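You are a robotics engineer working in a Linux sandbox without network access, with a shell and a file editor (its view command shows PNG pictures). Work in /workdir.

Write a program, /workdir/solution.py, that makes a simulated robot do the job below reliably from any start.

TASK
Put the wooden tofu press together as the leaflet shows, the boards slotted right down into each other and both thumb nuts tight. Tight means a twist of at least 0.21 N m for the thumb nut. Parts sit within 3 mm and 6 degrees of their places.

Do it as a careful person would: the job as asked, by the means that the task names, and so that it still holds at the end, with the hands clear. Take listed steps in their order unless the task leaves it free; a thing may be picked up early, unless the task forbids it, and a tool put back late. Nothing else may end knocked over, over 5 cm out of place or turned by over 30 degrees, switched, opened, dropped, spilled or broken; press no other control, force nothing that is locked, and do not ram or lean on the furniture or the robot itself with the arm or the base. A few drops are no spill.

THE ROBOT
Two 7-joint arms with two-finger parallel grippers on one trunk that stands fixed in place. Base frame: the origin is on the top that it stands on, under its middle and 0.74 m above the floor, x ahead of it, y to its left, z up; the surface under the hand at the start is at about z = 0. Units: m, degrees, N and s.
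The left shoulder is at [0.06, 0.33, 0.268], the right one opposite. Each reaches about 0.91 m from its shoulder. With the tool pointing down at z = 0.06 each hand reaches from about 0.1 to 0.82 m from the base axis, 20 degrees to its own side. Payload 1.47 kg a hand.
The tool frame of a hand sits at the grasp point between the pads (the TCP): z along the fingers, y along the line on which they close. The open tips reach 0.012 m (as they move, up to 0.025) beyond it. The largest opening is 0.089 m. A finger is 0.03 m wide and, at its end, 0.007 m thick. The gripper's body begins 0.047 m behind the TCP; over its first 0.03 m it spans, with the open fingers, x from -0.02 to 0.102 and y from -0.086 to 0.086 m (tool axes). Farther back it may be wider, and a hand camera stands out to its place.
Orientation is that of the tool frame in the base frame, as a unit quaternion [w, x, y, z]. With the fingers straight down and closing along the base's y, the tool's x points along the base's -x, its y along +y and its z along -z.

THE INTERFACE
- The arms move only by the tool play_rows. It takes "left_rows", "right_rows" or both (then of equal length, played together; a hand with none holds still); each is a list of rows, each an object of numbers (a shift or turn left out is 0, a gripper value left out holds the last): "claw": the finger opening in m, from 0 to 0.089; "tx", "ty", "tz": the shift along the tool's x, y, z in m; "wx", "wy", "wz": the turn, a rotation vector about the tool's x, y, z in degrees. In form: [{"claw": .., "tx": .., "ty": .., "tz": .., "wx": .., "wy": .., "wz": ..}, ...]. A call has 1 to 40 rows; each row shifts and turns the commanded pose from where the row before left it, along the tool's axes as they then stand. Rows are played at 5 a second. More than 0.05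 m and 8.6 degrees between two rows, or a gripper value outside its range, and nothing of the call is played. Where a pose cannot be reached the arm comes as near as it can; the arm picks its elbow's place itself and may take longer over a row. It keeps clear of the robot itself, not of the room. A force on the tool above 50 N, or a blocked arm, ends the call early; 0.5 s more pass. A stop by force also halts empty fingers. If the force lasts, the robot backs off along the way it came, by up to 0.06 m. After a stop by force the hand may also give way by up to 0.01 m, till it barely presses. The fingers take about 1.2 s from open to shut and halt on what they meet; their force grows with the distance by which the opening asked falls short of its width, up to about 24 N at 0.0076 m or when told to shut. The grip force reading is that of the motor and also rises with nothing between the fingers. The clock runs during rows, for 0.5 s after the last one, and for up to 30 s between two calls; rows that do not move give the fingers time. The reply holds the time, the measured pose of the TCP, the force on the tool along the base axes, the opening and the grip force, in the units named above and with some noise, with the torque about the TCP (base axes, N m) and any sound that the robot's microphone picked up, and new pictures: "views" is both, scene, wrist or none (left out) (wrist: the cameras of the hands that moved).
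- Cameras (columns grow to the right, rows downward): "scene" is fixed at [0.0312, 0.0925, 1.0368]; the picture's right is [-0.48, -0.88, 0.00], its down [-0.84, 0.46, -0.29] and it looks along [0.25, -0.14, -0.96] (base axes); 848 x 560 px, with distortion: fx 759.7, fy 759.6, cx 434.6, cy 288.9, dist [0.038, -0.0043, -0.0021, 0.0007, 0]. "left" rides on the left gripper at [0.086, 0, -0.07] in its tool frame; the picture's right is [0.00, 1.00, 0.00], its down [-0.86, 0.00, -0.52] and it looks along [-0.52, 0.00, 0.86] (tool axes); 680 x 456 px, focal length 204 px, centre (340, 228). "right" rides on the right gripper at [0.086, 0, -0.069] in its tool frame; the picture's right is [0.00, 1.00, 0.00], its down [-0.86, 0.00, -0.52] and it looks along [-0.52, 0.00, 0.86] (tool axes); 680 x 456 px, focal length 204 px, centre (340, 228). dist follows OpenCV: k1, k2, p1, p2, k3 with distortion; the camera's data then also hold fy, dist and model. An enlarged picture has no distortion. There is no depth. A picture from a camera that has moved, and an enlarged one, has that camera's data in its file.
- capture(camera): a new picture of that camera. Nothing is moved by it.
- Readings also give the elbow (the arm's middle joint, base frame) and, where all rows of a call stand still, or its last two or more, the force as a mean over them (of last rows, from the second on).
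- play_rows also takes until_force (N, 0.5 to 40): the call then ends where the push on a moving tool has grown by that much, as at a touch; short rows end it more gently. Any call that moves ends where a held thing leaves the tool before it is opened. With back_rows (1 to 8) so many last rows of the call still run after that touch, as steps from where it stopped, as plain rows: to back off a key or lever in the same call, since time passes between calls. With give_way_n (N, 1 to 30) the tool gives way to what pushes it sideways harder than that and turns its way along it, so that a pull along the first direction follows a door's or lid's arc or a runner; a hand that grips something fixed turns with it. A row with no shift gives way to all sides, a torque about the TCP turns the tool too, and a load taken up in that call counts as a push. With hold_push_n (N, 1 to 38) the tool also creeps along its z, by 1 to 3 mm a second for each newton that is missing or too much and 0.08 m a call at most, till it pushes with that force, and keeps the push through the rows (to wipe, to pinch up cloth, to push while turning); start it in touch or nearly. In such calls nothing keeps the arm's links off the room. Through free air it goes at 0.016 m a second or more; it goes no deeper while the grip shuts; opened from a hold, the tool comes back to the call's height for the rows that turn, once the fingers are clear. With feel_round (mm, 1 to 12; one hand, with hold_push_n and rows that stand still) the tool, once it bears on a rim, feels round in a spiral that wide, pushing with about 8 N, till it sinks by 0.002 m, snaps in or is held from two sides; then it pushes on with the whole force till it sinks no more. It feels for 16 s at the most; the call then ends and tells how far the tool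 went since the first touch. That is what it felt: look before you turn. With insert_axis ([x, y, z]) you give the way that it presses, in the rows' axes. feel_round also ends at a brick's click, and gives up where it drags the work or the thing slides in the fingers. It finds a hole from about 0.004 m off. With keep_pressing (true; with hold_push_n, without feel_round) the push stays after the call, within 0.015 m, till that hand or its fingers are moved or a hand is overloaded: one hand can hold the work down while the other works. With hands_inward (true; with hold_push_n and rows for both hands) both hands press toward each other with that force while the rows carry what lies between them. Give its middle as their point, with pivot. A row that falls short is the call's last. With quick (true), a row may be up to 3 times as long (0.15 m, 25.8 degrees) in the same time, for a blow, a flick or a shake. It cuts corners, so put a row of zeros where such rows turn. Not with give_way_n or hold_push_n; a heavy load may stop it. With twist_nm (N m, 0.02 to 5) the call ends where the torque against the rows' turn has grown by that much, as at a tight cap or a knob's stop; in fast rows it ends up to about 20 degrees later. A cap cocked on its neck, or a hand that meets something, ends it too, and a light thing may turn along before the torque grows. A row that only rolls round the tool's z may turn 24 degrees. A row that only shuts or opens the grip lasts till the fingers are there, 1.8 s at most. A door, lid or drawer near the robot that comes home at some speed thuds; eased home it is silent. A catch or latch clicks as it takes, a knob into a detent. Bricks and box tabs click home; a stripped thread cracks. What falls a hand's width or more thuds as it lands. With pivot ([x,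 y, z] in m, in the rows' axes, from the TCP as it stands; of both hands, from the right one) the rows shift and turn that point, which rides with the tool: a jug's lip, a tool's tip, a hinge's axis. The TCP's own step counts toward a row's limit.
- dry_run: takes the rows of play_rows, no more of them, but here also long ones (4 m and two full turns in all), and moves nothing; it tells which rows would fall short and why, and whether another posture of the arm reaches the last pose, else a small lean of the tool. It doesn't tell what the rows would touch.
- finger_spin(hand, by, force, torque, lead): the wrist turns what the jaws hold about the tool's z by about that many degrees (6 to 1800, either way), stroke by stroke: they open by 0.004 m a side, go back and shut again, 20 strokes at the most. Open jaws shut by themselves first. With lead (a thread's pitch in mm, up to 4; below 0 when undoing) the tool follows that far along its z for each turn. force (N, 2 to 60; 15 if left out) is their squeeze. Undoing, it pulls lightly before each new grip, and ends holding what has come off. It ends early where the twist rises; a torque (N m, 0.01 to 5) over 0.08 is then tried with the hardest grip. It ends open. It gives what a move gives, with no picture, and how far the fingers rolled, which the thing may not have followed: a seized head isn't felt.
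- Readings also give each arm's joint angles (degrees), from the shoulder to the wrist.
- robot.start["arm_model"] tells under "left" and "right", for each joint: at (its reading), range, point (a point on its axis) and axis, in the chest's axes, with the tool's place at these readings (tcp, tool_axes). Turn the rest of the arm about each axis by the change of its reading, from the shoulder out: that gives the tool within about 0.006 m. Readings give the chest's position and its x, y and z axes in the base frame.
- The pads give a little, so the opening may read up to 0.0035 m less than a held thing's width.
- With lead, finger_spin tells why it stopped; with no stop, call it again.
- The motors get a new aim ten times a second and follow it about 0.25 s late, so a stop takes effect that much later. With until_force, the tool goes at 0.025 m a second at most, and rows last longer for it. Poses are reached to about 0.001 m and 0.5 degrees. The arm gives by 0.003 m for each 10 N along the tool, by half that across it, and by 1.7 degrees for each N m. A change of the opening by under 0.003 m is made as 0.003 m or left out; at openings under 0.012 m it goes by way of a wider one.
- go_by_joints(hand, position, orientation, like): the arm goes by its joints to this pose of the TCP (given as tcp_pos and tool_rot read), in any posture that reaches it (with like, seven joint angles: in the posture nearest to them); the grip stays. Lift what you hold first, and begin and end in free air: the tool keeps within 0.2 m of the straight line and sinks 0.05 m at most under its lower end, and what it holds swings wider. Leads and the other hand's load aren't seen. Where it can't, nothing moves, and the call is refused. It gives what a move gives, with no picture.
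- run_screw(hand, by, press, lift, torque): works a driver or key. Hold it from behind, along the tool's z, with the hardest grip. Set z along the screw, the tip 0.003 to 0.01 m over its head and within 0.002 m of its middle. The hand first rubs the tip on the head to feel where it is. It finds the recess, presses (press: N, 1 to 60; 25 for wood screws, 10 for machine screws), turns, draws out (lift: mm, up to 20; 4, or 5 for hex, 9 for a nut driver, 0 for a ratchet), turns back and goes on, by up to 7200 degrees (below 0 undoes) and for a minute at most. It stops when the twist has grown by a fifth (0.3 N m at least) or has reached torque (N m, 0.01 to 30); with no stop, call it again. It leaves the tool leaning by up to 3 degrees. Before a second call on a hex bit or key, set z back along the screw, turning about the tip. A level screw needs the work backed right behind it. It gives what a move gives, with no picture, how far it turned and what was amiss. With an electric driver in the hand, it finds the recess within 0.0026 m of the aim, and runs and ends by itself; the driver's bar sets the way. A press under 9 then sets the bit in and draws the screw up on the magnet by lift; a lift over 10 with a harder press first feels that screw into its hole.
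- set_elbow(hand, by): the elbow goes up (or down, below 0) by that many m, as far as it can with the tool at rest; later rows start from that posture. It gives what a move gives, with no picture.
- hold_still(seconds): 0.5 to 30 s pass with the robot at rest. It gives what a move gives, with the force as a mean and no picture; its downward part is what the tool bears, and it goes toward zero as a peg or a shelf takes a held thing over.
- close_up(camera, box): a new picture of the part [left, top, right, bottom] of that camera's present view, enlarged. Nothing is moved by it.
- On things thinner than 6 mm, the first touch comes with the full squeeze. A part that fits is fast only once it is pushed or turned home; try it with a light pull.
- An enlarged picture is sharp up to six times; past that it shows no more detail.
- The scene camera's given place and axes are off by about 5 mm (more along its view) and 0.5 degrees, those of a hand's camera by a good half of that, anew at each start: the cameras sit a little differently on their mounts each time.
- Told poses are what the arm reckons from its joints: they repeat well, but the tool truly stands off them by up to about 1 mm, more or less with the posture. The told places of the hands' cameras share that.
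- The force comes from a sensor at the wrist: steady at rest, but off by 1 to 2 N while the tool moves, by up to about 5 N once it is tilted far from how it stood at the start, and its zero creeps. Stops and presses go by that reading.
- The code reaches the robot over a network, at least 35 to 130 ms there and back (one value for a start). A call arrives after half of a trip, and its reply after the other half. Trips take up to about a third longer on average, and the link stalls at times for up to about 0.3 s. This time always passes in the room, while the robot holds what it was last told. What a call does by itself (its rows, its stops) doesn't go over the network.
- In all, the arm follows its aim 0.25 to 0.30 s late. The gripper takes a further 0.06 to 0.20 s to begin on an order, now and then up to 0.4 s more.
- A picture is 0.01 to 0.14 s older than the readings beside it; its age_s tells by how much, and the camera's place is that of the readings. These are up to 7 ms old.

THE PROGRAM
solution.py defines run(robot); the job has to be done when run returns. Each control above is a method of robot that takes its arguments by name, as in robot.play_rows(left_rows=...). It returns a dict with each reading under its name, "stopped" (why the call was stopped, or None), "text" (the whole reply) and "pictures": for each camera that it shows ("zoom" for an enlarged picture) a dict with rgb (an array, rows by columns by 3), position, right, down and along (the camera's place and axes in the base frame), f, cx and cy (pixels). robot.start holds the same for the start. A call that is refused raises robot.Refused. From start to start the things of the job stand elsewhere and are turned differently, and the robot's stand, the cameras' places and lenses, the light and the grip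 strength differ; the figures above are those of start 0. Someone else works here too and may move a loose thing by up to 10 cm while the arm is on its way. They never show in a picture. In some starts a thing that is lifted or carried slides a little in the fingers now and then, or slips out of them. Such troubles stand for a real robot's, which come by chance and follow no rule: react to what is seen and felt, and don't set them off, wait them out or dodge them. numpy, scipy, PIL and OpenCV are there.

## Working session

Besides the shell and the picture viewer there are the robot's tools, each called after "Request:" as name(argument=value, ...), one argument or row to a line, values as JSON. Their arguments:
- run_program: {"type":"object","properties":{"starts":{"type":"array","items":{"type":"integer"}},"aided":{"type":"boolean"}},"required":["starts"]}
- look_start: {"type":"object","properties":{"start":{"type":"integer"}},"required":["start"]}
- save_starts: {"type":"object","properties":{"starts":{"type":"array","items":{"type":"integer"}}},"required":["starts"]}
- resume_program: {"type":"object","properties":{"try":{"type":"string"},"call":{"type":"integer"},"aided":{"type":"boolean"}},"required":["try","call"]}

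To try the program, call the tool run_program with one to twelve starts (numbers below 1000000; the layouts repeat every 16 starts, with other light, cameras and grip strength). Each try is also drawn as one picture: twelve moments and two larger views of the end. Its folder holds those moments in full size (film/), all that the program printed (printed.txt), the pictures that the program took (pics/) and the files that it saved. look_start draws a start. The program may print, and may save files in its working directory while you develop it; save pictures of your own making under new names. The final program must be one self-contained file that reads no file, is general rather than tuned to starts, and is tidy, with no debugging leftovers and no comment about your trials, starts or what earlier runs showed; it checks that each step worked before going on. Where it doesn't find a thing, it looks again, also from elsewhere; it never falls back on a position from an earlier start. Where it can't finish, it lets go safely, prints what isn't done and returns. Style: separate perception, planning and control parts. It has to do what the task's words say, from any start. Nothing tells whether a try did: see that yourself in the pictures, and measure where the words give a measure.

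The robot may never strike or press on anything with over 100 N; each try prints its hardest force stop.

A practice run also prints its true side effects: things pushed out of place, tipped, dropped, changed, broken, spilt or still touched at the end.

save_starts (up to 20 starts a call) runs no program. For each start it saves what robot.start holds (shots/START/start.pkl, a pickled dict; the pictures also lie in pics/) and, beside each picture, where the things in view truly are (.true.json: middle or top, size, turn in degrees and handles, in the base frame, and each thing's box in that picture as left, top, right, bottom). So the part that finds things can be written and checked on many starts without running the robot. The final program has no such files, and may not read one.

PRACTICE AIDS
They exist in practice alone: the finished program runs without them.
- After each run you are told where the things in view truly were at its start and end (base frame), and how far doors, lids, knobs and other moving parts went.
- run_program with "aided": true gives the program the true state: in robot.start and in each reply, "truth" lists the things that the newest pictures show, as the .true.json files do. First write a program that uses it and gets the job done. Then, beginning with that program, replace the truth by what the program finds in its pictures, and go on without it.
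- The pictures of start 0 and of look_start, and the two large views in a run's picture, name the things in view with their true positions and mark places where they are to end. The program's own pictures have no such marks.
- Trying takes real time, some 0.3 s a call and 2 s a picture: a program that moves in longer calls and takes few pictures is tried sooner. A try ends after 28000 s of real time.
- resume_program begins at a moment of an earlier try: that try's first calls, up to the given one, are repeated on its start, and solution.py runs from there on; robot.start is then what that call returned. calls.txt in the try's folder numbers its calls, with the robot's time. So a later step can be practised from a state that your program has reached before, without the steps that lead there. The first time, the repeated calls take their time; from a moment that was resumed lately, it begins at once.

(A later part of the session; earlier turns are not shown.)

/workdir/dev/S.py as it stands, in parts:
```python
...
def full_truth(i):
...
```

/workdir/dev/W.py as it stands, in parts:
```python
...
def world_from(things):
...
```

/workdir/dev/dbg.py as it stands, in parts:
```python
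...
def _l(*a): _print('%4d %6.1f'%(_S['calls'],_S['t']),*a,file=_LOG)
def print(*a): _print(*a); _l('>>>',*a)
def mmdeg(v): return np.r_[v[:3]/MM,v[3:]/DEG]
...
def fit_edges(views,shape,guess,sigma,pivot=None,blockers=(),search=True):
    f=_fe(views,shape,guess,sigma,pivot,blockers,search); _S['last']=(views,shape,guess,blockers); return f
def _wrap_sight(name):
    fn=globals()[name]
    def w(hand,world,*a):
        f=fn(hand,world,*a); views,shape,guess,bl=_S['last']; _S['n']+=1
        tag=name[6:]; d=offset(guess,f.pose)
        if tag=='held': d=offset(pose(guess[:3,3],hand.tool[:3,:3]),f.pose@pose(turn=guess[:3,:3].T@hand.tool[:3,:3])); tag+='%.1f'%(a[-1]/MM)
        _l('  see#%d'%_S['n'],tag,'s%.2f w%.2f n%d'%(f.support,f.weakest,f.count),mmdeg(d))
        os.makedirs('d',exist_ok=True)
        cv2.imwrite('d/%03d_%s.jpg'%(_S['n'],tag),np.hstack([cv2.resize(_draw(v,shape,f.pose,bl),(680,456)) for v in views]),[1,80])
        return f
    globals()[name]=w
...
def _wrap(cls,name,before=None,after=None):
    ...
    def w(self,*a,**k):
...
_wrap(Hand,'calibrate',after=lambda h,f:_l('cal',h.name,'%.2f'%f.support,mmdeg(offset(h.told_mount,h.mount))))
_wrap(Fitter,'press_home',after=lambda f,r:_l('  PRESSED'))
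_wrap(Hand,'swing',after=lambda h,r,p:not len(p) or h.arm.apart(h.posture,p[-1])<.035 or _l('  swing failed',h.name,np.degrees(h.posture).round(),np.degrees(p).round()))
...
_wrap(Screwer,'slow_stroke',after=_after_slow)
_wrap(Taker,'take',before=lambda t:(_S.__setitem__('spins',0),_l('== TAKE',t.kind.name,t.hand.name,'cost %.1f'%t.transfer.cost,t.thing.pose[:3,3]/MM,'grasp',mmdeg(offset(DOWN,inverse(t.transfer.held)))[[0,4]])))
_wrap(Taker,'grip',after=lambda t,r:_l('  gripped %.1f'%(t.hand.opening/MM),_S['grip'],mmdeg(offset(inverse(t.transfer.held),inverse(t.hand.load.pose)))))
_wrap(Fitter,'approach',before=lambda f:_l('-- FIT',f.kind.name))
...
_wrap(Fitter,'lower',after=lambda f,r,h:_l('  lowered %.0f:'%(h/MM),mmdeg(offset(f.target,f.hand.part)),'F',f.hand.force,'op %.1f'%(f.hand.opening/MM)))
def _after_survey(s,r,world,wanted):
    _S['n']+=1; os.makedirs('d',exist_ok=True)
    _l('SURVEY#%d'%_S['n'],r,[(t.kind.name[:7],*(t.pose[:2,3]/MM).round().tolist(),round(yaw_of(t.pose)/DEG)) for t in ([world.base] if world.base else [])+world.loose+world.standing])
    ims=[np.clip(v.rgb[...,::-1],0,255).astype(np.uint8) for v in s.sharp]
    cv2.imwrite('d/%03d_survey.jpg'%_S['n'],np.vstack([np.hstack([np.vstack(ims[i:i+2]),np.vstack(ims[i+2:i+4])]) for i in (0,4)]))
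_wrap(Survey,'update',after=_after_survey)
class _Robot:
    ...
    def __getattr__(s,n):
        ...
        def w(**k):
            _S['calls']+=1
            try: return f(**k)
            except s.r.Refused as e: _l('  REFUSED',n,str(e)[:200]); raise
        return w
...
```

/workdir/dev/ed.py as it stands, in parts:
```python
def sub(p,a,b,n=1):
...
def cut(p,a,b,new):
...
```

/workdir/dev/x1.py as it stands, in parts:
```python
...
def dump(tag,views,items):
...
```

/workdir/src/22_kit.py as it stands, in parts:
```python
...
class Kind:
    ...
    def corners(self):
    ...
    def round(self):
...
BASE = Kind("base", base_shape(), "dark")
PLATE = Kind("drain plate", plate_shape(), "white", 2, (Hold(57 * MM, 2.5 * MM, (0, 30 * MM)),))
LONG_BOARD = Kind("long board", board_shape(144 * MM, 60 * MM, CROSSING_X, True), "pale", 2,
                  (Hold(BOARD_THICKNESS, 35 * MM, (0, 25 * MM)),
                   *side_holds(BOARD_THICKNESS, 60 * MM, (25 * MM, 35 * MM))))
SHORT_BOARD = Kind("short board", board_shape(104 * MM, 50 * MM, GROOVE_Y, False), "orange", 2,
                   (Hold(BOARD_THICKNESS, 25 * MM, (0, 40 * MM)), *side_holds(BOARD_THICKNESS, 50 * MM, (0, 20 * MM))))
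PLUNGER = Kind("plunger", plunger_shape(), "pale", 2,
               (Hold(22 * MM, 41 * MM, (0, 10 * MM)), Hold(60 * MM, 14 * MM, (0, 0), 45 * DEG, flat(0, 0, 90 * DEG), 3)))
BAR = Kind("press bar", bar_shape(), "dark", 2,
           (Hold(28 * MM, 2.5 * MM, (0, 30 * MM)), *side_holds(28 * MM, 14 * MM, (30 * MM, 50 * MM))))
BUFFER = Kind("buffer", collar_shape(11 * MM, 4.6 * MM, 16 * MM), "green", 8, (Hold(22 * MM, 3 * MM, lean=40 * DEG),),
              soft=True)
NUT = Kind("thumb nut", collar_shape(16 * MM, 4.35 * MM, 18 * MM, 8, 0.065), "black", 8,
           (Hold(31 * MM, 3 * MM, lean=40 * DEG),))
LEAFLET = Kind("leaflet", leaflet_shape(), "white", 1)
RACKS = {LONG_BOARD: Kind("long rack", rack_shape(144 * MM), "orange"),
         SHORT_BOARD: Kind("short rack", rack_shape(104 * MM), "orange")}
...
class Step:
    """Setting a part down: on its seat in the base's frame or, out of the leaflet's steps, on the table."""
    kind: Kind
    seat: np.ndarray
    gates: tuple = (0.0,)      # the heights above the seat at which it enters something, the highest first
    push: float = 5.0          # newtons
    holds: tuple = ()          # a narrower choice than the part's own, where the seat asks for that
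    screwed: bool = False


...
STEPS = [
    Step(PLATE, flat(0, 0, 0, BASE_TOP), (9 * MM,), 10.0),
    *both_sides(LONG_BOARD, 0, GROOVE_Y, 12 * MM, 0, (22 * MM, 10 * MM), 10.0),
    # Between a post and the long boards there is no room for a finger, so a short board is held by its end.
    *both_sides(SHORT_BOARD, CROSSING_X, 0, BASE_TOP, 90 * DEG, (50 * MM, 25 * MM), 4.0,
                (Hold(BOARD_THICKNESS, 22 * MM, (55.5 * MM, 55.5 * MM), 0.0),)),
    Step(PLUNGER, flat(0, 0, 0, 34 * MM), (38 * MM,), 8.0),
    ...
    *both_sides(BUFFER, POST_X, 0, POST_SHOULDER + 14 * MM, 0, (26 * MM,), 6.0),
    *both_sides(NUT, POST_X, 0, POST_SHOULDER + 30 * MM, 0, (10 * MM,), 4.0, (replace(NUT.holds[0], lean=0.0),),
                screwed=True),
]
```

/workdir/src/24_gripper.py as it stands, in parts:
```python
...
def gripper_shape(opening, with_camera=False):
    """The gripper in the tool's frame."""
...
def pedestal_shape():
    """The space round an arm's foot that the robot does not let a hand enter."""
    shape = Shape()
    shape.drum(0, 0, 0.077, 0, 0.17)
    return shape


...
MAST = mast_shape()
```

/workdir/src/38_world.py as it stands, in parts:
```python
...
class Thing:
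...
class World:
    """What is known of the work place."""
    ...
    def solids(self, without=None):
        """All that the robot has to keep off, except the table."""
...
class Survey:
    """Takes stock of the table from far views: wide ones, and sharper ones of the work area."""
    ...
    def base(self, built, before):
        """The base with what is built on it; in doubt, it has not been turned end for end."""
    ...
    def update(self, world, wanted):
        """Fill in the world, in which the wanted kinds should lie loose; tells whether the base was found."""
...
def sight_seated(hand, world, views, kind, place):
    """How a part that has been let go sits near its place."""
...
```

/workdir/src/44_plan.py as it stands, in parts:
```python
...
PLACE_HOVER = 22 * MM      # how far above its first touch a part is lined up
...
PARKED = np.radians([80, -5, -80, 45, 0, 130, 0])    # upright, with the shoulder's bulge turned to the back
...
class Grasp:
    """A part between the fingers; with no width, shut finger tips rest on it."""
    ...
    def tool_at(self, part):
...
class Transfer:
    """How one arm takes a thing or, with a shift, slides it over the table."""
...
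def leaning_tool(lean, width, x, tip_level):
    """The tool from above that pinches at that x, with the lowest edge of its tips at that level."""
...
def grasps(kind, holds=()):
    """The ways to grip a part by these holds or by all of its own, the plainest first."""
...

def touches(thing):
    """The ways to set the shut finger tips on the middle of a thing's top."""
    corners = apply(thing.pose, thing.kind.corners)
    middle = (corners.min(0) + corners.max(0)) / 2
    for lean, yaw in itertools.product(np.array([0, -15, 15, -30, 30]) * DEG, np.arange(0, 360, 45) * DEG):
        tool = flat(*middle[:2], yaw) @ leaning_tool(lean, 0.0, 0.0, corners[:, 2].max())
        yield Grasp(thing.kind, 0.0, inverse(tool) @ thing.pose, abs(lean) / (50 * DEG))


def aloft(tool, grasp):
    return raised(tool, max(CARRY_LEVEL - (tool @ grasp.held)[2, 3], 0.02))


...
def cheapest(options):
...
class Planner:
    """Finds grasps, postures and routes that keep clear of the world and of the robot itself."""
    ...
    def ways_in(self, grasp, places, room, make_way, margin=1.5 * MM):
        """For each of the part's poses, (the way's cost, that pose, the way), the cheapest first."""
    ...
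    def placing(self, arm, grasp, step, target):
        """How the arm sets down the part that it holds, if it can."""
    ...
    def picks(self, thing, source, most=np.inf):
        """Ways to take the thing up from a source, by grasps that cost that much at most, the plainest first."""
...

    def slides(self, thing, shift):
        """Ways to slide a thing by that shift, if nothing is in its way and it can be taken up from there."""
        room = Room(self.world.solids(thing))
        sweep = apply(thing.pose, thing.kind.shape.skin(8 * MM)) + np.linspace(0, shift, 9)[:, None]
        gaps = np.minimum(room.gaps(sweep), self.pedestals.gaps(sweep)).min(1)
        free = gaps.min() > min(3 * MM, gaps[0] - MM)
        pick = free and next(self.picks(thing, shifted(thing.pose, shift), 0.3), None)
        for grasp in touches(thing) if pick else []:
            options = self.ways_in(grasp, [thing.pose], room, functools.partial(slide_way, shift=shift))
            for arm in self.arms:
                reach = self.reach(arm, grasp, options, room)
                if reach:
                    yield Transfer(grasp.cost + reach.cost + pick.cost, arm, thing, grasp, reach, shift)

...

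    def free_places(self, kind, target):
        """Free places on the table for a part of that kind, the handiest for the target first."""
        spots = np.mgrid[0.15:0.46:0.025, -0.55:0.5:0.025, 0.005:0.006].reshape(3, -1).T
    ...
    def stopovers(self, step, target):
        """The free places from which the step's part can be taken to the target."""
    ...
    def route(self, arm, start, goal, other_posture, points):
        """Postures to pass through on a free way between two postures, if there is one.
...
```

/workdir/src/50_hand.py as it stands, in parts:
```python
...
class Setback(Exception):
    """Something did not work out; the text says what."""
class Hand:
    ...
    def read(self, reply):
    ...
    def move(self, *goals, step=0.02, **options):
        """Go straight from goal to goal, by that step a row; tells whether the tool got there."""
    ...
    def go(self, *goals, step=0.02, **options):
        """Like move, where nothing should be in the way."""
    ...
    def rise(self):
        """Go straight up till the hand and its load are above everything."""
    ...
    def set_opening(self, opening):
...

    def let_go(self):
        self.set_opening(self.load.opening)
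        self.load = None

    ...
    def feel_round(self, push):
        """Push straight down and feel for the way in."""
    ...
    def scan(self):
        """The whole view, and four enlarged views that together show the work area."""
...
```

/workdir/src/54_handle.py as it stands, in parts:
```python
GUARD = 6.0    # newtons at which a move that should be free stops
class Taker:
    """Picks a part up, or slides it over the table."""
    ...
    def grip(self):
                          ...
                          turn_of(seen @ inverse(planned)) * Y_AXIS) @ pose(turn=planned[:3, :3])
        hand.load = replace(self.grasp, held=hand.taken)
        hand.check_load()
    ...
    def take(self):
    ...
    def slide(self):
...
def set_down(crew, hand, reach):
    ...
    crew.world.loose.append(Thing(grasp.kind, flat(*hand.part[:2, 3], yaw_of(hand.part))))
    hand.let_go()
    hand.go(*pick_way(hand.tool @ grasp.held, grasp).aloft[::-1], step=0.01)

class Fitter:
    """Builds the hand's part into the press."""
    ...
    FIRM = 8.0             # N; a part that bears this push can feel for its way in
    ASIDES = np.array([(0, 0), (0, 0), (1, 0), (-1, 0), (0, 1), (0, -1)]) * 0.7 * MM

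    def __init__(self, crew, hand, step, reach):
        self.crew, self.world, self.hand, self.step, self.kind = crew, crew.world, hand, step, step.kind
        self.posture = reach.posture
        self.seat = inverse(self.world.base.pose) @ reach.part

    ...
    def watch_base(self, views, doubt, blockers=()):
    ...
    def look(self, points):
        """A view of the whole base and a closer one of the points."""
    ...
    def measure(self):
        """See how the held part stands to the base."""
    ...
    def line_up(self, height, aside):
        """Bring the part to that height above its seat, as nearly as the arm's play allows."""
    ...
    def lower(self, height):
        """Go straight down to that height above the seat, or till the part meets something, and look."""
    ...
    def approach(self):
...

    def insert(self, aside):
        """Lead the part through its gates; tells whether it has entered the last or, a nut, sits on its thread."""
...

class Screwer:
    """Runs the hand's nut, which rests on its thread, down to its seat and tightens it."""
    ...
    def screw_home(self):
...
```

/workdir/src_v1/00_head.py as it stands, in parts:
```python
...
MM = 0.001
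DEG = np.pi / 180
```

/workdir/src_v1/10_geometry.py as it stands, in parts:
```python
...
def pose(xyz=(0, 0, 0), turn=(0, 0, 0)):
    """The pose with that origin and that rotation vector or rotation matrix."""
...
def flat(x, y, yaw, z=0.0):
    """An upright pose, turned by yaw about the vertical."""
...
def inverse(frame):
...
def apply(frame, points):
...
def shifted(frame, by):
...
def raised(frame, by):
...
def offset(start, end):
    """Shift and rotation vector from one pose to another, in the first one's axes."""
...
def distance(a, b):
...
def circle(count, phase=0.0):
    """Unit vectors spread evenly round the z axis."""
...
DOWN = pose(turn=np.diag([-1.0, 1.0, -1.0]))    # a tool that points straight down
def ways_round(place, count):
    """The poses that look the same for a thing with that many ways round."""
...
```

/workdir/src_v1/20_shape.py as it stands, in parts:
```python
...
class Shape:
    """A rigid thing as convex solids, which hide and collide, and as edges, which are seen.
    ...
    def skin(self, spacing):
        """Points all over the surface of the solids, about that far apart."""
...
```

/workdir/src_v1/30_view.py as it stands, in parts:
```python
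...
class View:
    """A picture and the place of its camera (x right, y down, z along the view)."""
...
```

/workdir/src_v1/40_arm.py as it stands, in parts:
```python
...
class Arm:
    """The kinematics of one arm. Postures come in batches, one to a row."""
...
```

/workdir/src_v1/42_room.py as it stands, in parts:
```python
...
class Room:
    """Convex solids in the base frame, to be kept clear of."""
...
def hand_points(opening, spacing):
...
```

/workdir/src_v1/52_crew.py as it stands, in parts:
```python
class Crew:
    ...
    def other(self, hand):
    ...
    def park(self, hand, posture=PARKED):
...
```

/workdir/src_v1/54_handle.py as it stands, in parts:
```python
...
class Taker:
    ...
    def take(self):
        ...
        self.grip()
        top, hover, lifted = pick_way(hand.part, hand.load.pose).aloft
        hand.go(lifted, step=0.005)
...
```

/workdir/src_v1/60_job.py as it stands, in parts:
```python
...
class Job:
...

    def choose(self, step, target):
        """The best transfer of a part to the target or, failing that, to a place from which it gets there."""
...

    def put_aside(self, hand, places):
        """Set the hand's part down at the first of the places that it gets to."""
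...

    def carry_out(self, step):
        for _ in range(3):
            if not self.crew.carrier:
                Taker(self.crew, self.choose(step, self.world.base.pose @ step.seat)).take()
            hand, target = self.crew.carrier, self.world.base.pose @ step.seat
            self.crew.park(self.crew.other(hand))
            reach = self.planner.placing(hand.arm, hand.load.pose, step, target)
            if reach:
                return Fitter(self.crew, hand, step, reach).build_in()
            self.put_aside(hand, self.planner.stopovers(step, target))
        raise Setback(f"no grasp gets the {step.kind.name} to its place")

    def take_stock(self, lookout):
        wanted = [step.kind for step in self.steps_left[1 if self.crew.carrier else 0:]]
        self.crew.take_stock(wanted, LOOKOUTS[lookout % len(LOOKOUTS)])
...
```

```bash
cd /workdir && cat > /tmp/e.py <<'EOF'
exec(open('/workdir/dev/ed.py').read())
D='54_handle.py'
sub(D,"    ASIDES = np.array([(0, 0), (0, 0), (1, 0), (-1, 0), (0, 1), (0, -1)]) * 0.7 * MM\n","    ASIDES = np.array([(0, 0), (0, 0), (1, 0), (-1, 0), (0, 1), (0, -1), (2, 0), (-2, 0)])\n")
sub(D,"        self.posture = reach.posture\n","        self.posture, self.opening = reach.posture, hand.load.opening\n")
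cut(D,'    def insert(self','class Screwer:','''    def pass_gate(self, gate, aside):
        """Lead the part through a gate, on to just above the next one or to its seat; tells whether it got through."""
        step = self.step
        then = max([other + self.ABOVE for other in step.gates if other < gate], default=-3 * MM)
        enough = gate - step.entry if step.entry and then < 0 else max(then, 0) + self.HOME
        self.line_up(gate + self.ABOVE, aside)
        self.lower(then)
        if self.height > enough and step.push >= self.FIRM:
            self.hand.feel_round(step.push)
            self.lower(then)
        return self.height < enough

    def insert(self):
        """Lead the part through its gates; where it sticks, back off and try again a little to one side."""
        gates = list(self.step.gates)
        self.line_up(gates[0] + self.ABOVE, (0, 0))
        self.measure()
        for aside in self.ASIDES * self.step.play:
            while gates and self.pass_gate(gates[0], aside):
                gates.pop(0)
            if not gates:
                return
            self.hand.go(raised(self.hand.tool, gates[0] + self.ABOVE - self.height), step=0.003)
        raise Setback(f"the {self.kind.name} does not go in")

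    def let_go(self):
        hand = self.hand
        hand.let_go(self.opening)
        hand.go(raised(hand.tool, self.step.gates[0] + PLACE_HOVER), step=0.005, until_force=GUARD)

    def press_home(self):
        """Press on the part's top with the finger tips, on either side in turn; tells whether it is felt to be home."""
        hand, top, felt = self.hand, self.kind.corners[:, 2].max(), []
        hand.set_opening(0.0)
        points = apply(hand.tool, hand_points(0.0, 3 * MM))
        tips = shifted(hand.tool, -points[points[:, 2] < points[:, 2].min() + MM].mean(0))
        for x in np.array([-1, 1, -1, 1, -1]) * 23 * MM:
            home = shifted(tips, apply(self.target, (x, 0, top)))
            above = raised(home, self.step.gates[-1] + 10 * MM)
            hand.go(above, step=0.01, until_force=GUARD)
            hand.move(raised(home, -5 * MM), step=0.002, until_force=12)
            felt.append(abs(hand.tool[2, 3] - home[2, 3]) < self.HOME)
            hand.go(above, step=0.01)
            if felt[-2:] == [True, True]:
                return True
        return False

    def looks_right(self):
        """Look at how the part sits; a nut, which has been felt to be tight, gets the benefit of the doubt."""
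        views = self.look(apply(self.target, self.kind.corners))
        self.watch_base(views, 2 * MM, [(self.kind.shape, self.target)])
        fit = sight_seated(self.hand, self.world, views, self.kind, self.target)
        miss = apply(fit.pose, self.kind.corners) - apply(self.target, self.kind.corners)
        return miss[:, 2].max() < 3 * MM if fit.support > 0.6 else self.step.screwed

    def build_in(self):
        self.approach()
        self.insert()
        home = self.height < self.HOME or self.step.screwed
        if self.step.screwed:
            Screwer(self.hand, self.target).screw_home()
        self.let_go()
        if not (home and self.looks_right()) and (self.kind.round or not (self.press_home() or self.looks_right())):
            raise Setback(f"the {self.kind.name} does not sit right")
        self.world.built.append(Thing(self.kind, self.seat))
        self.hand.rise()


''')
sub('50_hand.py','''    def let_go(self):
        self.set_opening(self.load.opening)
''','''    def let_go(self, opening):
        self.set_opening(opening)
''')
sub(D,"    hand.let_go()\n","    hand.let_go(grasp.opening)\n")
K='22_kit.py'
sub(K,"    screwed: bool = False\n","""    entry: float = None        # it may be let go this far into its last gate, and is not drawn out again from there
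    play: tuple = (0.7 * MM, 0.7 * MM)    # how far apart the tries lie, along its x and y
    screwed: bool = False
""")
sub(K,"55.5 * MM), 0.0),)),","55.5 * MM), 0.0),), 1.8 * MM, (3 * MM, MM)),")
sub(K,"lean=0.0),),\n                screwed=True),","lean=0.0),),\n                1 * MM, screwed=True),")
J='60_job.py'
cut(J,'    def choose','    def put_aside','''    def choose(self, step, things):
        """The best transfer of a part to its seat or, failing that, to a place from which it gets there."""
        target = self.world.base.pose @ step.seat
        goals = itertools.chain([(step, target)], ((Step(step.kind, None), spot)
                                                   for spot in self.planner.stopovers(step, target)))
        transfers = (cheapest(self.planner.transfer(thing, *goal) for thing in things) for goal in goals)
        return next(filter(None, transfers), None)

    def fetch(self, step):
        """Take up a part for the step or, if none can be gripped where it lies, slide one out."""
        things = [thing for thing in self.world.loose if thing.kind is step.kind]
        if not things:
            raise Setback(f"no {step.kind.name} is in sight")
        handy = [thing for thing in things if any(self.planner.picks(thing, thing.pose))]
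        transfer = self.choose(step, handy) if handy else cheapest(map(self.planner.slide, things))
        if not transfer:
            raise Setback(f"the {step.kind.name} is out of reach")
        taker = Taker(self.crew, transfer)
        self.crew.park(self.crew.other(taker.hand))
        if handy:
            taker.take()
        else:
            taker.slide()

''')
cut(J,'    def carry_out','    def take_stock','''    def carry_out(self, step):
        for _ in range(8):
            hand, target = self.crew.carrier, self.world.base.pose @ step.seat
            if not hand:
                self.fetch(step)
                continue
            self.crew.park(self.crew.other(hand))
            reach = self.planner.placing(hand.arm, hand.load, step, target)
            if reach:
                return Fitter(self.crew, hand, step, reach).build_in()
            self.put_aside(hand, self.planner.stopovers(step, target))
        raise Setback(f"no grasp gets the {step.kind.name} to its place")

''')
sub(J,'hand.load.pose','hand.load',0)
EOF
python3 /tmp/e.py
cat > /tmp/e.py <<'EOF'
s=open('/workdir/dev/dbg.py').read()
s=s.replace("_S['last']=(views,shape,guess,blockers); return f","_S['last']=(views,shape,guess,blockers); _S['args']=(sigma,pivot); return f")
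s=s.replace("""        _l('  see#%d'%_S['n'],tag,'s%.2f w%.2f n%d'%(f.support,f.weakest,f.count),mmdeg(d))
        os.makedirs('d',exist_ok=True)
""","""        _l('  see#%d'%_S['n'],tag,'s%.2f w%.2f n%d'%(f.support,f.weakest,f.count),mmdeg(d),_err(shape,f.pose))
        os.makedirs('d',exist_ok=True)
        pickle.dump(dict(views=[_pack(v) for v in views],shape=_name(shape),guess=guess,args=_S['args'],bl=[(_name(s),p) for s,p in bl],pose=f.pose,truth=_S.get('truth')),open('d/%03d.pkl'%_S['n'],'wb'))
""")
s=s.replace("def _wrap_sight(name):","""_KINDS={'tofu press base':BASE,'drain plate':PLATE,'long side board':LONG_BOARD,'short end board':SHORT_BOARD,'wooden plunger':PLUNGER,'press bar':BAR,'rubber buffer':BUFFER,'thumb nut':NUT,'leaflet':LEAFLET,'lr':RACKS[LONG_BOARD],'sr':RACKS[SHORT_BOARD]}
def _name(shape):
    for n,k in _KINDS.items():
        if k.shape is shape: return n
    if shape is MAST: return 'mast'
    return next((o/1000 for o in range(-2,92) if gripper_shape(o/1000) is shape),None)
def _err(shape,place):
    n=_name(shape); c=apply(place,(0,0,np.ptp(np.vstack(shape.corners)[:,2])/2))
    e=[(c-t['centre'])@place[:3,:3]/MM for t in _S.get('truth') or [] if t['name']==n]
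    return 'ERR %s'%min(e,key=np.linalg.norm).round(1) if e else ''
_vi=View.__init__
def _view_init(v,picture,frame): _vi(v,picture,frame); v.picture=picture
View.__init__=_view_init
def _pack(v):
    p=v.picture
    return dict(png=cv2.imencode('.png',np.asarray(p['rgb']))[1],f=p['f'],cx=p['cx'],cy=p['cy'],frame=v.frame,covered=cv2.imencode('.png',v.covered)[1])
def _wrap_sight(name):""")
s=s.replace("            try: return f(**k)\n","            try:\n                r=f(**k)\n                if r.get('truth'): _S['truth']=r['truth']['things'] if isinstance(r['truth'],dict) else r['truth']\n                return r\n")
s=s.replace("_wrap(Fitter,'press_home',after=lambda f,r:_l('  PRESSED'))","_wrap(Fitter,'press_home',after=lambda f,r:_l('  PRESSED',r))\n_wrap(Taker,'slide',before=lambda t:_l('== SLIDE',t.kind.name,t.hand.name,t.thing.pose[:3,3]/MM,t.transfer.shift/MM,'cost %.1f'%t.transfer.cost))")
s=s.replace("t.transfer.held","t.grasp.held").replace("t.hand.load.pose","t.hand.load.held")
s=s.replace("def _after_survey(s,r,world,wanted):","""def _before_survey(s,world,wanted):
    os.makedirs('d',exist_ok=True); T=lambda ts:[(_name(t.kind.shape),t.pose) for t in ts if t]
    pickle.dump(dict(wide=[_pack(v) for v in s.wide],sharp=[_pack(v) for v in s.sharp],base=T([world.base]),built=T(world.built),wanted=[_name(k.shape) for k in wanted],truth=_S.get('truth')),open('d/%03d_survey.pkl'%(_S['n']+1),'wb'))
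def _after_survey(s,r,world,wanted):""")
s=s.replace("_wrap(Survey,'update',after=_after_survey)","_wrap(Survey,'update',before=_before_survey,after=_after_survey)")
open('/workdir/dev/dbg.py','w').write(s)
EOF
python3 /tmp/e.py
cat > dev/plan_test.py <<'EOF'
exec(open('dev/S.py').read())
class FakeJob(Job):
    def __init__(s,w,P): s.world,s.planner=w,P
for i in map(int,sys.argv[1:]):
    s=pickle.load(open(f'shots/{i}/start.pkl','rb')); w=world_from(full_truth(i)); chest=pose(s['chest position']); T0=time.time()
    if i!=11:
        wide,til=scan(i); w2=World(w.walls,Shape()); Survey(wide,til).update(w2,[st.kind for st in STEPS])
        err=[min([distance(t.pose,u.pose) for u in [w2.base]+w2.loose+w2.standing if u.kind is t.kind]+[9]) for t in [w.base]+w.loose+w.standing]
        print(i,'survey worst %.0f mm, clutter %d, %.0fs'%(max(err)*1e3,len(w2.clutter.corners),time.time()-T0),end=' '); w=w2
    arms=[Arm(s['arm_model'][h],chest) for h in('left','right')]; P=Planner(arms,w); out=[]; J=FakeJob(w,P)
    for st in STEPS:
        c=[t for t in w.loose if t.kind is st.kind]; tg=w.base.pose@st.seat; t0=time.time(); o=''
        handy=[t for t in c if any(P.picks(t,t.pose))]
        if not handy:
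            sl=cheapest(map(P.slide,c))
            if sl: o='SLIDE %s c%.1f '%(sl.shift.round(3),sl.cost); sl.thing.pose=shifted(sl.thing.pose,sl.shift); handy=[sl.thing]
        tr=J.choose(st,handy) if handy else None
        if tr:
            w.loose.remove(tr.thing); g=tr.grasp
            pts=np.r_[hand_points(g.width,.018),apply(g.held,st.kind.shape.skin(.012))]
            r1=P.route(tr.arm,PARKED,tr.pick.posture,PARKED,hand_points(g.opening,.018)); pl=P.placing(tr.arm,g,st,tg)
            if not pl: o+='RELAY '
            r2=[0] if not pl else P.route(tr.arm,tr.pick.posture,pl.posture,PARKED,pts)
            if o or not r1 or not r2 or tr.cost>2.5 or time.time()-t0>10: out.append(o+'%s%s %s c%.1f/%.1f r%s%s %.0fs'%(st.kind.name[:5],'-' if inverse(g.held)[0,3]<-.05 else '','L' if tr.arm.side>0 else 'R',tr.cost,g.cost,len(r1) if r1 else 'X',len(r2) if r2 else 'X',time.time()-t0))
        else: out.append('%s NONE %s %.0fs'%(st.kind.name[:5],c[0].pose[:2,3],time.time()-t0)); w.loose.remove(c[0])
        w.built.append(Thing(st.kind,st.seat))
    print(' | '.join(out),'total %.0fs'%(time.time()-T0),flush=True)
EOF
export OMP_NUM_THREADS=1; (timeout 560 python3 dev/plan_test.py 10 0 1 2 3 4 5 6 > /tmp/p1 2>&1 &  timeout 560 python3 dev/plan_test.py 7 8 9 11 12 13 14 15 > /tmp/p2 2>&1; wait); cat /tmp/p1 /tmp/p2
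```

```text
10 survey worst 4 mm, clutter 22, 16s SLIDE [0.043 0.025 0.   ] c3.0 drain R c2.5/0.6 r11 46s | short L c3.5/0.0 r11 1s total 88s
0 survey worst 5 mm, clutter 19, 16s short R c3.3/0.0 r11 1s total 44s
1 survey worst 7 mm, clutter 25, 17s short R c3.5/0.0 r21 1s | short L c2.5/0.0 r11 1s total 46s
2 survey worst 7 mm, clutter 23, 16s long  R c1.4/0.2 r11 14s | short R c3.6/0.0 r11 2s total 63s
3 survey worst 4 mm, clutter 15, 16s short L c3.5/0.0 r11 1s total 44s
4 survey worst 4 mm, clutter 36, 15s short R c5.1/0.0 r13 6s | RELAY short R c0.9/0.6 r11 12s | plung R c1.6/0.7 r11 19s total 75s
5 survey worst 5 mm, clutter 23, 15s short R c3.3/0.0 r11 1s total 51s
6 survey worst 3 mm, clutter 29, 15s short R c3.4/0.0 r11 1s total 39s
7 survey worst 4 mm, clutter 25, 17s short R c3.4/0.0 r21 1s total 42s
8 survey worst 3 mm, clutter 17, 15s drain R c2.6/0.6 r12 7s | long  R c1.7/0.4 r11 36s | short R c3.4/0.0 r21 1s | RELAY thumb L c0.8/0.4 r11 2s total 82s
9 survey worst 4 mm, clutter 32, 16s long  R c1.4/0.1 r11 11s | short R c3.6/0.0 r11 1s | RELAY thumb R c1.2/0.8 r11 15s | thumb NONE [ 0.11  -0.252] 80s total 149s
long  R c1.4/0.3 r11 11s | short R c3.8/0.0 r11 1s | short- R c5.6/3.0 r21 1s | RELAY thumb R c1.7/0.6 r11 8s total 37s
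12 survey worst 2 mm, clutter 25, 16s short R c3.3/0.0 r11 1s | RELAY thumb L c0.7/0.4 r11 8s total 50s
13 survey worst 3 mm, clutter 26, 16s short R c3.6/0.0 r21 2s total 48s
```

```bash
cd /workdir && head -c 2500 runs/033_start58/printed.txt; echo; tail -40 runs/033_start58/solution.py | cut -c1-220; grep "TAKE thumb" runs/031_start57/log.txt; sed -n 1,3p runs/031_start57/calls.txt | cut -c1-300
```

```text
127 left hand would fall short: row # (row #: the arm would meet the robot's body; short by # m and # degrees; no clear posture reaches the last pose from here)
110 every row is in reach
45 left hand would fall short: row # (row #: the arm would meet the robot's body; short by # m and # degrees; no clear posture reaches the last pose from here; it does with the tool turned by [#, #, #] degrees about the base axes)
31 left hand would fall short: row # (row #: the arm would meet the robot's body; short by # m and # degrees; another posture of the arm reaches the last pose)
11 left hand would fall short: row # (row #: joint #, # at its end (# is at the shoulder); short by # m and # degrees; another posture of the arm reaches the last pose)
5 left hand would fall short: row # (row #: joint #, # at its end (# is at the shoulder); short by # m and # degrees; no clear posture reaches the last pose from here)
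5 left hand would fall short: row # (row #: joint #, # at its end (# is at the shoulder); short by # m and # degrees; no clear posture reaches the last pose from here; it does with the tool turned by [#, #, #] degrees about the base axes)
1 left hand would fall short: row # (row #: joint # at its end (# is at the shoulder); short by # m and # degrees; no clear posture reaches the last pose from here; it does with the tool turned by [#, #, #] degrees about the base axes)

        """Set down what is still held, and park."""
        for _ in range(3):
            hand = self.crew.carrier
            try:
                if hand:
                    hand.rise()
                    self.put_aside(hand, self.planner.free_places(hand.load.kind, hand.part))
            except self.failures as setback:
                print(f"Setback: {setback}.")
        self.crew.park_both()

    def run(self):
        self.crew.wake()
        done = self.build()
        self.clear_hands()
        print("The press is together." if done else
              "Not built in: " + ", ".join(step.kind.name for step in self.steps_left) + ".")


def run(robot):
    Job(robot).run()
def run(robot):
    import pickle,re
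    crew=Crew(robot); crew.wake(); crew.park_both(); hand=crew.hands[0]
    hand.set_opening(0.071)
    rng=np.random.default_rng(0); out=[]
    def ask(goal):
        w=offset(hand.tool,goal); row=dict(zip(("tx","ty","tz","wx","wy","wz"),np.r_[w[:3],w[3:]/DEG].tolist()))
        return robot.dry_run(left_rows=[row])['text']
    plate=flat(.171,.312,-104*DEG)
    for c,held in grasps(replace(PLATE,span=(0,45*MM),lean=40*DEG)):
        t=inverse(held); lean=round(offset(DOWN,t)[4]/DEG); x=round(apply(t,(0,0,tip_reach(PLATE.width)))[0]/MM)
        if lean%20==0 and rng.random()<.45:
            for part in ways_round(plate,2): out.append((part@t,ask(part@t),'plate',lean,x))
    for k in range(260):
        centre,r=((.06,.33),rng.uniform(.07,.19)) if k<150 else ((0,0),rng.uniform(.06,.18)); a=rng.uniform(-2,2)
        goal=flat(centre[0]+r*np.cos(a),centre[1]+r*np.sin(a),rng.uniform(-np.pi,np.pi),rng.choice([.025,.06,.1,.15]))@DOWN@pose(turn=(0,rng.uniform(-.4,.4),0))
        out.append((goal,ask(goal),'ped' if k<150 else 'mast',0,0))
    pickle.dump(out,open('probe.pkl','wb'))
    for t,n in Counter(re.sub(r'[-\d.]+','#',o[1]) for o in out).most_common(8): print(n,t[:260])
 416  684.0 == TAKE thumb nut right cost 0.9 [ 114.49 -437.86   -0.02] grasp [  5.38 -30.  ]
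 437  739.3 == TAKE thumb nut right cost 0.2 [ 399.82 -300.68    0.  ] grasp [0. 0.]
 540  926.9 == TAKE thumb nut right cost 1.5 [ 110.41 -252.88   -0.  ] grasp [  9.69 -40.  ]
 560  981.2 == TAKE thumb nut right cost 0.0 [225.96 -49.09   0.  ] grasp [0. 0.]
1 0.1 s close_up
2 1.6 s play_rows
3 1.7 s close_up
```

```bash
cd /workdir && cat > /tmp/t.py <<'EOF'
exec(open('/workdir/dev/S.py').read())
out=pickle.load(open('runs/033_start58/probe.pkl','rb'))
pts=hand_points(.071,.005); rows=[]
for goal,text,tag,_,_ in out:
    if tag=='mast' or ('joint' in text and 'body' not in text): continue
    p=apply(goal,pts); r=np.hypot(p[:,0]-.06,p[:,1]-.33)*1e3; ok='every row' in text
    fin=pts[:,2]>-.02; mid=(pts[:,2]<=-.02)&(pts[:,2]>-.06); cam=pts[:,0]>.04; body=~fin&~mid&~cam
    rows.append((min(r),ok,r[fin].min(),r[mid].min(),r[body].min(),r[cam].min(),goal[2,3]*1e3,p[r.argmin(),2]*1e3,'another' in text))
for r in sorted(rows):
    if (r[1] and r[0]<84) or (not r[1] and r[0]>66): print('%.0f %s fin %.0f mid %.0f body %.0f cam %.0f z %.0f at z %.0f %s'%r)
g=[g for g in grasps(NUT) if abs(offset(DOWN,inverse(g.held))[4]/DEG+40)<1][0]
for part in ways_round(flat(.1104,-.2529,0),8):
    p=apply(g.tool_at(part),hand_points(.045,.005)); r=np.hypot(p[:,0]-.06,p[:,1]+.33)*1e3; print(r.min().round(),p[r.argmin(),2].round(3),end='; ')
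EOF
python3 /tmp/t.py
```

```text
66 True fin 82 mid 66 body 71 cam 122 z 150 at z 206 False
66 False fin 125 mid 128 body 123 cam 66 z 25 at z 132 True
66 False fin 69 mid 66 body 72 cam 99 z 28 at z 76 False
68 False fin 68 mid 68 body 79 cam 179 z 29 at z 54 False
69 True fin 131 mid 135 body 129 cam 69 z 60 at z 168 False
70 False fin 70 mid 77 body 75 cam 170 z 60 at z 47 False
72 False fin 88 mid 76 body 72 cam 90 z 60 at z 208 True
73 True fin 83 mid 73 body 75 cam 174 z 60 at z 116 False
75 True fin 75 mid 89 body 82 cam 183 z 60 at z 49 False
75 False fin 161 mid 157 body 146 cam 75 z 25 at z 123 True
76 True fin 76 mid 81 body 87 cam 78 z 150 at z 146 False
77 True fin 84 mid 97 body 77 cam 182 z 25 at z 120 False
79 True fin 133 mid 120 body 79 cam 176 z 150 at z 263 False
79 True fin 114 mid 111 body 79 cam 182 z 150 at z 236 False
81 False fin 85 mid 81 body 85 cam 98 z 25 at z 81 True
81 False fin 94 mid 85 body 81 cam 88 z 100 at z 249 True
83 True fin 129 mid 118 body 83 cam 184 z 150 at z 232 False
84 True fin 103 mid 84 body 86 cam 164 z 100 at z 155 False
90 False fin 110 mid 90 body 93 cam 168 z 25 at z 80 True
91 False fin 109 mid 91 body 95 cam 137 z 100 at z 154 True
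99 False fin 113 mid 99 body 104 cam 139 z 25 at z 81 True
101 False fin 104 mid 106 body 111 cam 101 z 150 at z 265 True
103 False fin 119 mid 103 body 107 cam 134 z 60 at z 115 True
104 False fin 125 mid 115 body 109 cam 104 z 150 at z 230 True
7.0 0.057; 1.0 0.068; 1.0 0.093; 22.0 0.073; 57.0 0.029; 73.0 0.023; 64.0 0.023; 48.0 0.061; 
```

```bash
cd /workdir && cat /tmp/p1 /tmp/p2 | tail -2; cat > /tmp/e.py <<'EOF'
exec(open('/workdir/dev/ed.py').read())
sub('24_gripper.py','0.077, 0, 0.17','0.068, 0, 0.17')
P='44_plan.py'
cut(P,'def touches','def aloft','''def touches(thing):
    """The ways to set the shut finger tips on a thing's top, at or near its middle."""
    corners = apply(thing.pose, thing.kind.corners)
    middle = (corners.min(0) + corners.max(0)) / 2
    for lean, x, yaw in itertools.product((0, -15, 15, -30, 30), (0, -8 * MM, 8 * MM), range(0, 360, 45)):
        tool = flat(*middle[:2], yaw * DEG) @ leaning_tool(lean * DEG, 0.0, x, corners[:, 2].max())
        yield Grasp(thing.kind, 0.0, inverse(tool) @ thing.pose, abs(lean) / 50 + abs(x) / 0.02)


''')
cut(P,'    def slides','    def free_places','''    def room_to_slide(self, thing, shift):
        """The cost of taking the thing up after it has been slid by that shift; infinite if something is in the way."""
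        sweep = apply(thing.pose, thing.kind.shape.skin(8 * MM)) + np.linspace(0, shift, 9)[:, None]
        gaps = np.minimum(Room(self.world.solids(thing)).gaps(sweep), self.pedestals.gaps(sweep)).min(1)
        free = gaps.min() > min(3 * MM, gaps[0] - MM)
        pick = free and next(self.picks(thing, shifted(thing.pose, shift), 0.3), None)
        return pick.cost + 8 * np.linalg.norm(shift) if pick else np.inf

    def slide(self, thing):
        """How a flat thing that no grasp gets at is slid to where there is room."""
        shifts = [length * way for length in (0.04, 0.07, 0.11) for way in circle(12) if thing.kind is not PLUNGER]
        room, costs = Room(self.world.solids(thing)), np.array([self.room_to_slide(thing, shift) for shift in shifts])
        for shift in [shifts[i] for i in np.argsort(costs)[:5] if np.isfinite(costs[i])]:
            best = None
            for grasp, arm in itertools.product(touches(thing), self.arms):
                options = self.ways_in(grasp, [thing.pose], room, functools.partial(slide_way, shift=shift))
                reach = self.reach(arm, grasp, options, room)
                best = cheapest([best, reach and Transfer(grasp.cost + reach.cost, arm, thing, grasp, reach, shift)])
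            if best:
                return best
        return None

''')
J='60_job.py'
cut(J,'        handy = [','    def put_aside','''        handy = [thing for thing in things if any(self.planner.picks(thing, thing.pose))]
        transfer = handy and self.choose(step, handy) or cheapest(map(self.planner.slide, things))
        if not transfer:
            raise Setback(f"the {step.kind.name} is out of reach")
        taker = Taker(self.crew, transfer)
        self.crew.park(self.crew.other(taker.hand))
        if transfer.shift is None:
            taker.take()
        else:
            taker.slide()

''')
EOF
python3 /tmp/e.py; export OMP_NUM_THREADS=1; (timeout 560 python3 dev/plan_test.py 10 14 > /tmp/p1 2>&1 &  timeout 560 python3 dev/plan_test.py 9 15 > /tmp/p2 2>&1; wait); cat /tmp/p1 /tmp/p2; python3 dev/build.py dev/dbg.py
```

```text
12 survey worst 2 mm, clutter 25, 16s short R c3.3/0.0 r11 1s | RELAY thumb L c0.7/0.4 r11 8s total 50s
13 survey worst 3 mm, clutter 26, 16s short R c3.6/0.0 r21 2s total 48s
10 survey worst 4 mm, clutter 22, 14s SLIDE [0.07 0.   0.  ] c1.6 drain R c1.5/0.5 r11 51s | short L c3.5/0.0 r11 1s total 88s
14 survey worst 4 mm, clutter 22, 15s short R c3.3/0.0 r11 1s | RELAY thumb R c2.1/0.8 r11 13s total 53s
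9 survey worst 4 mm, clutter 32, 14s short R c3.6/0.0 r11 1s | RELAY thumb R c0.9/0.8 r11 13s | SLIDE [0.035 0.061 0.   ] c2.6 thumb L c0.4/0.0 r11 37s total 97s
15 survey worst 3 mm, clutter 33, 14s short R c3.4/0.0 r11 1s | SLIDE [0.   0.04 0.  ] c2.8 buffe L c0.4/0.0 r11 27s | RELAY thumb R c0.7/0.6 r11 3s total 71s
2291 lines
```

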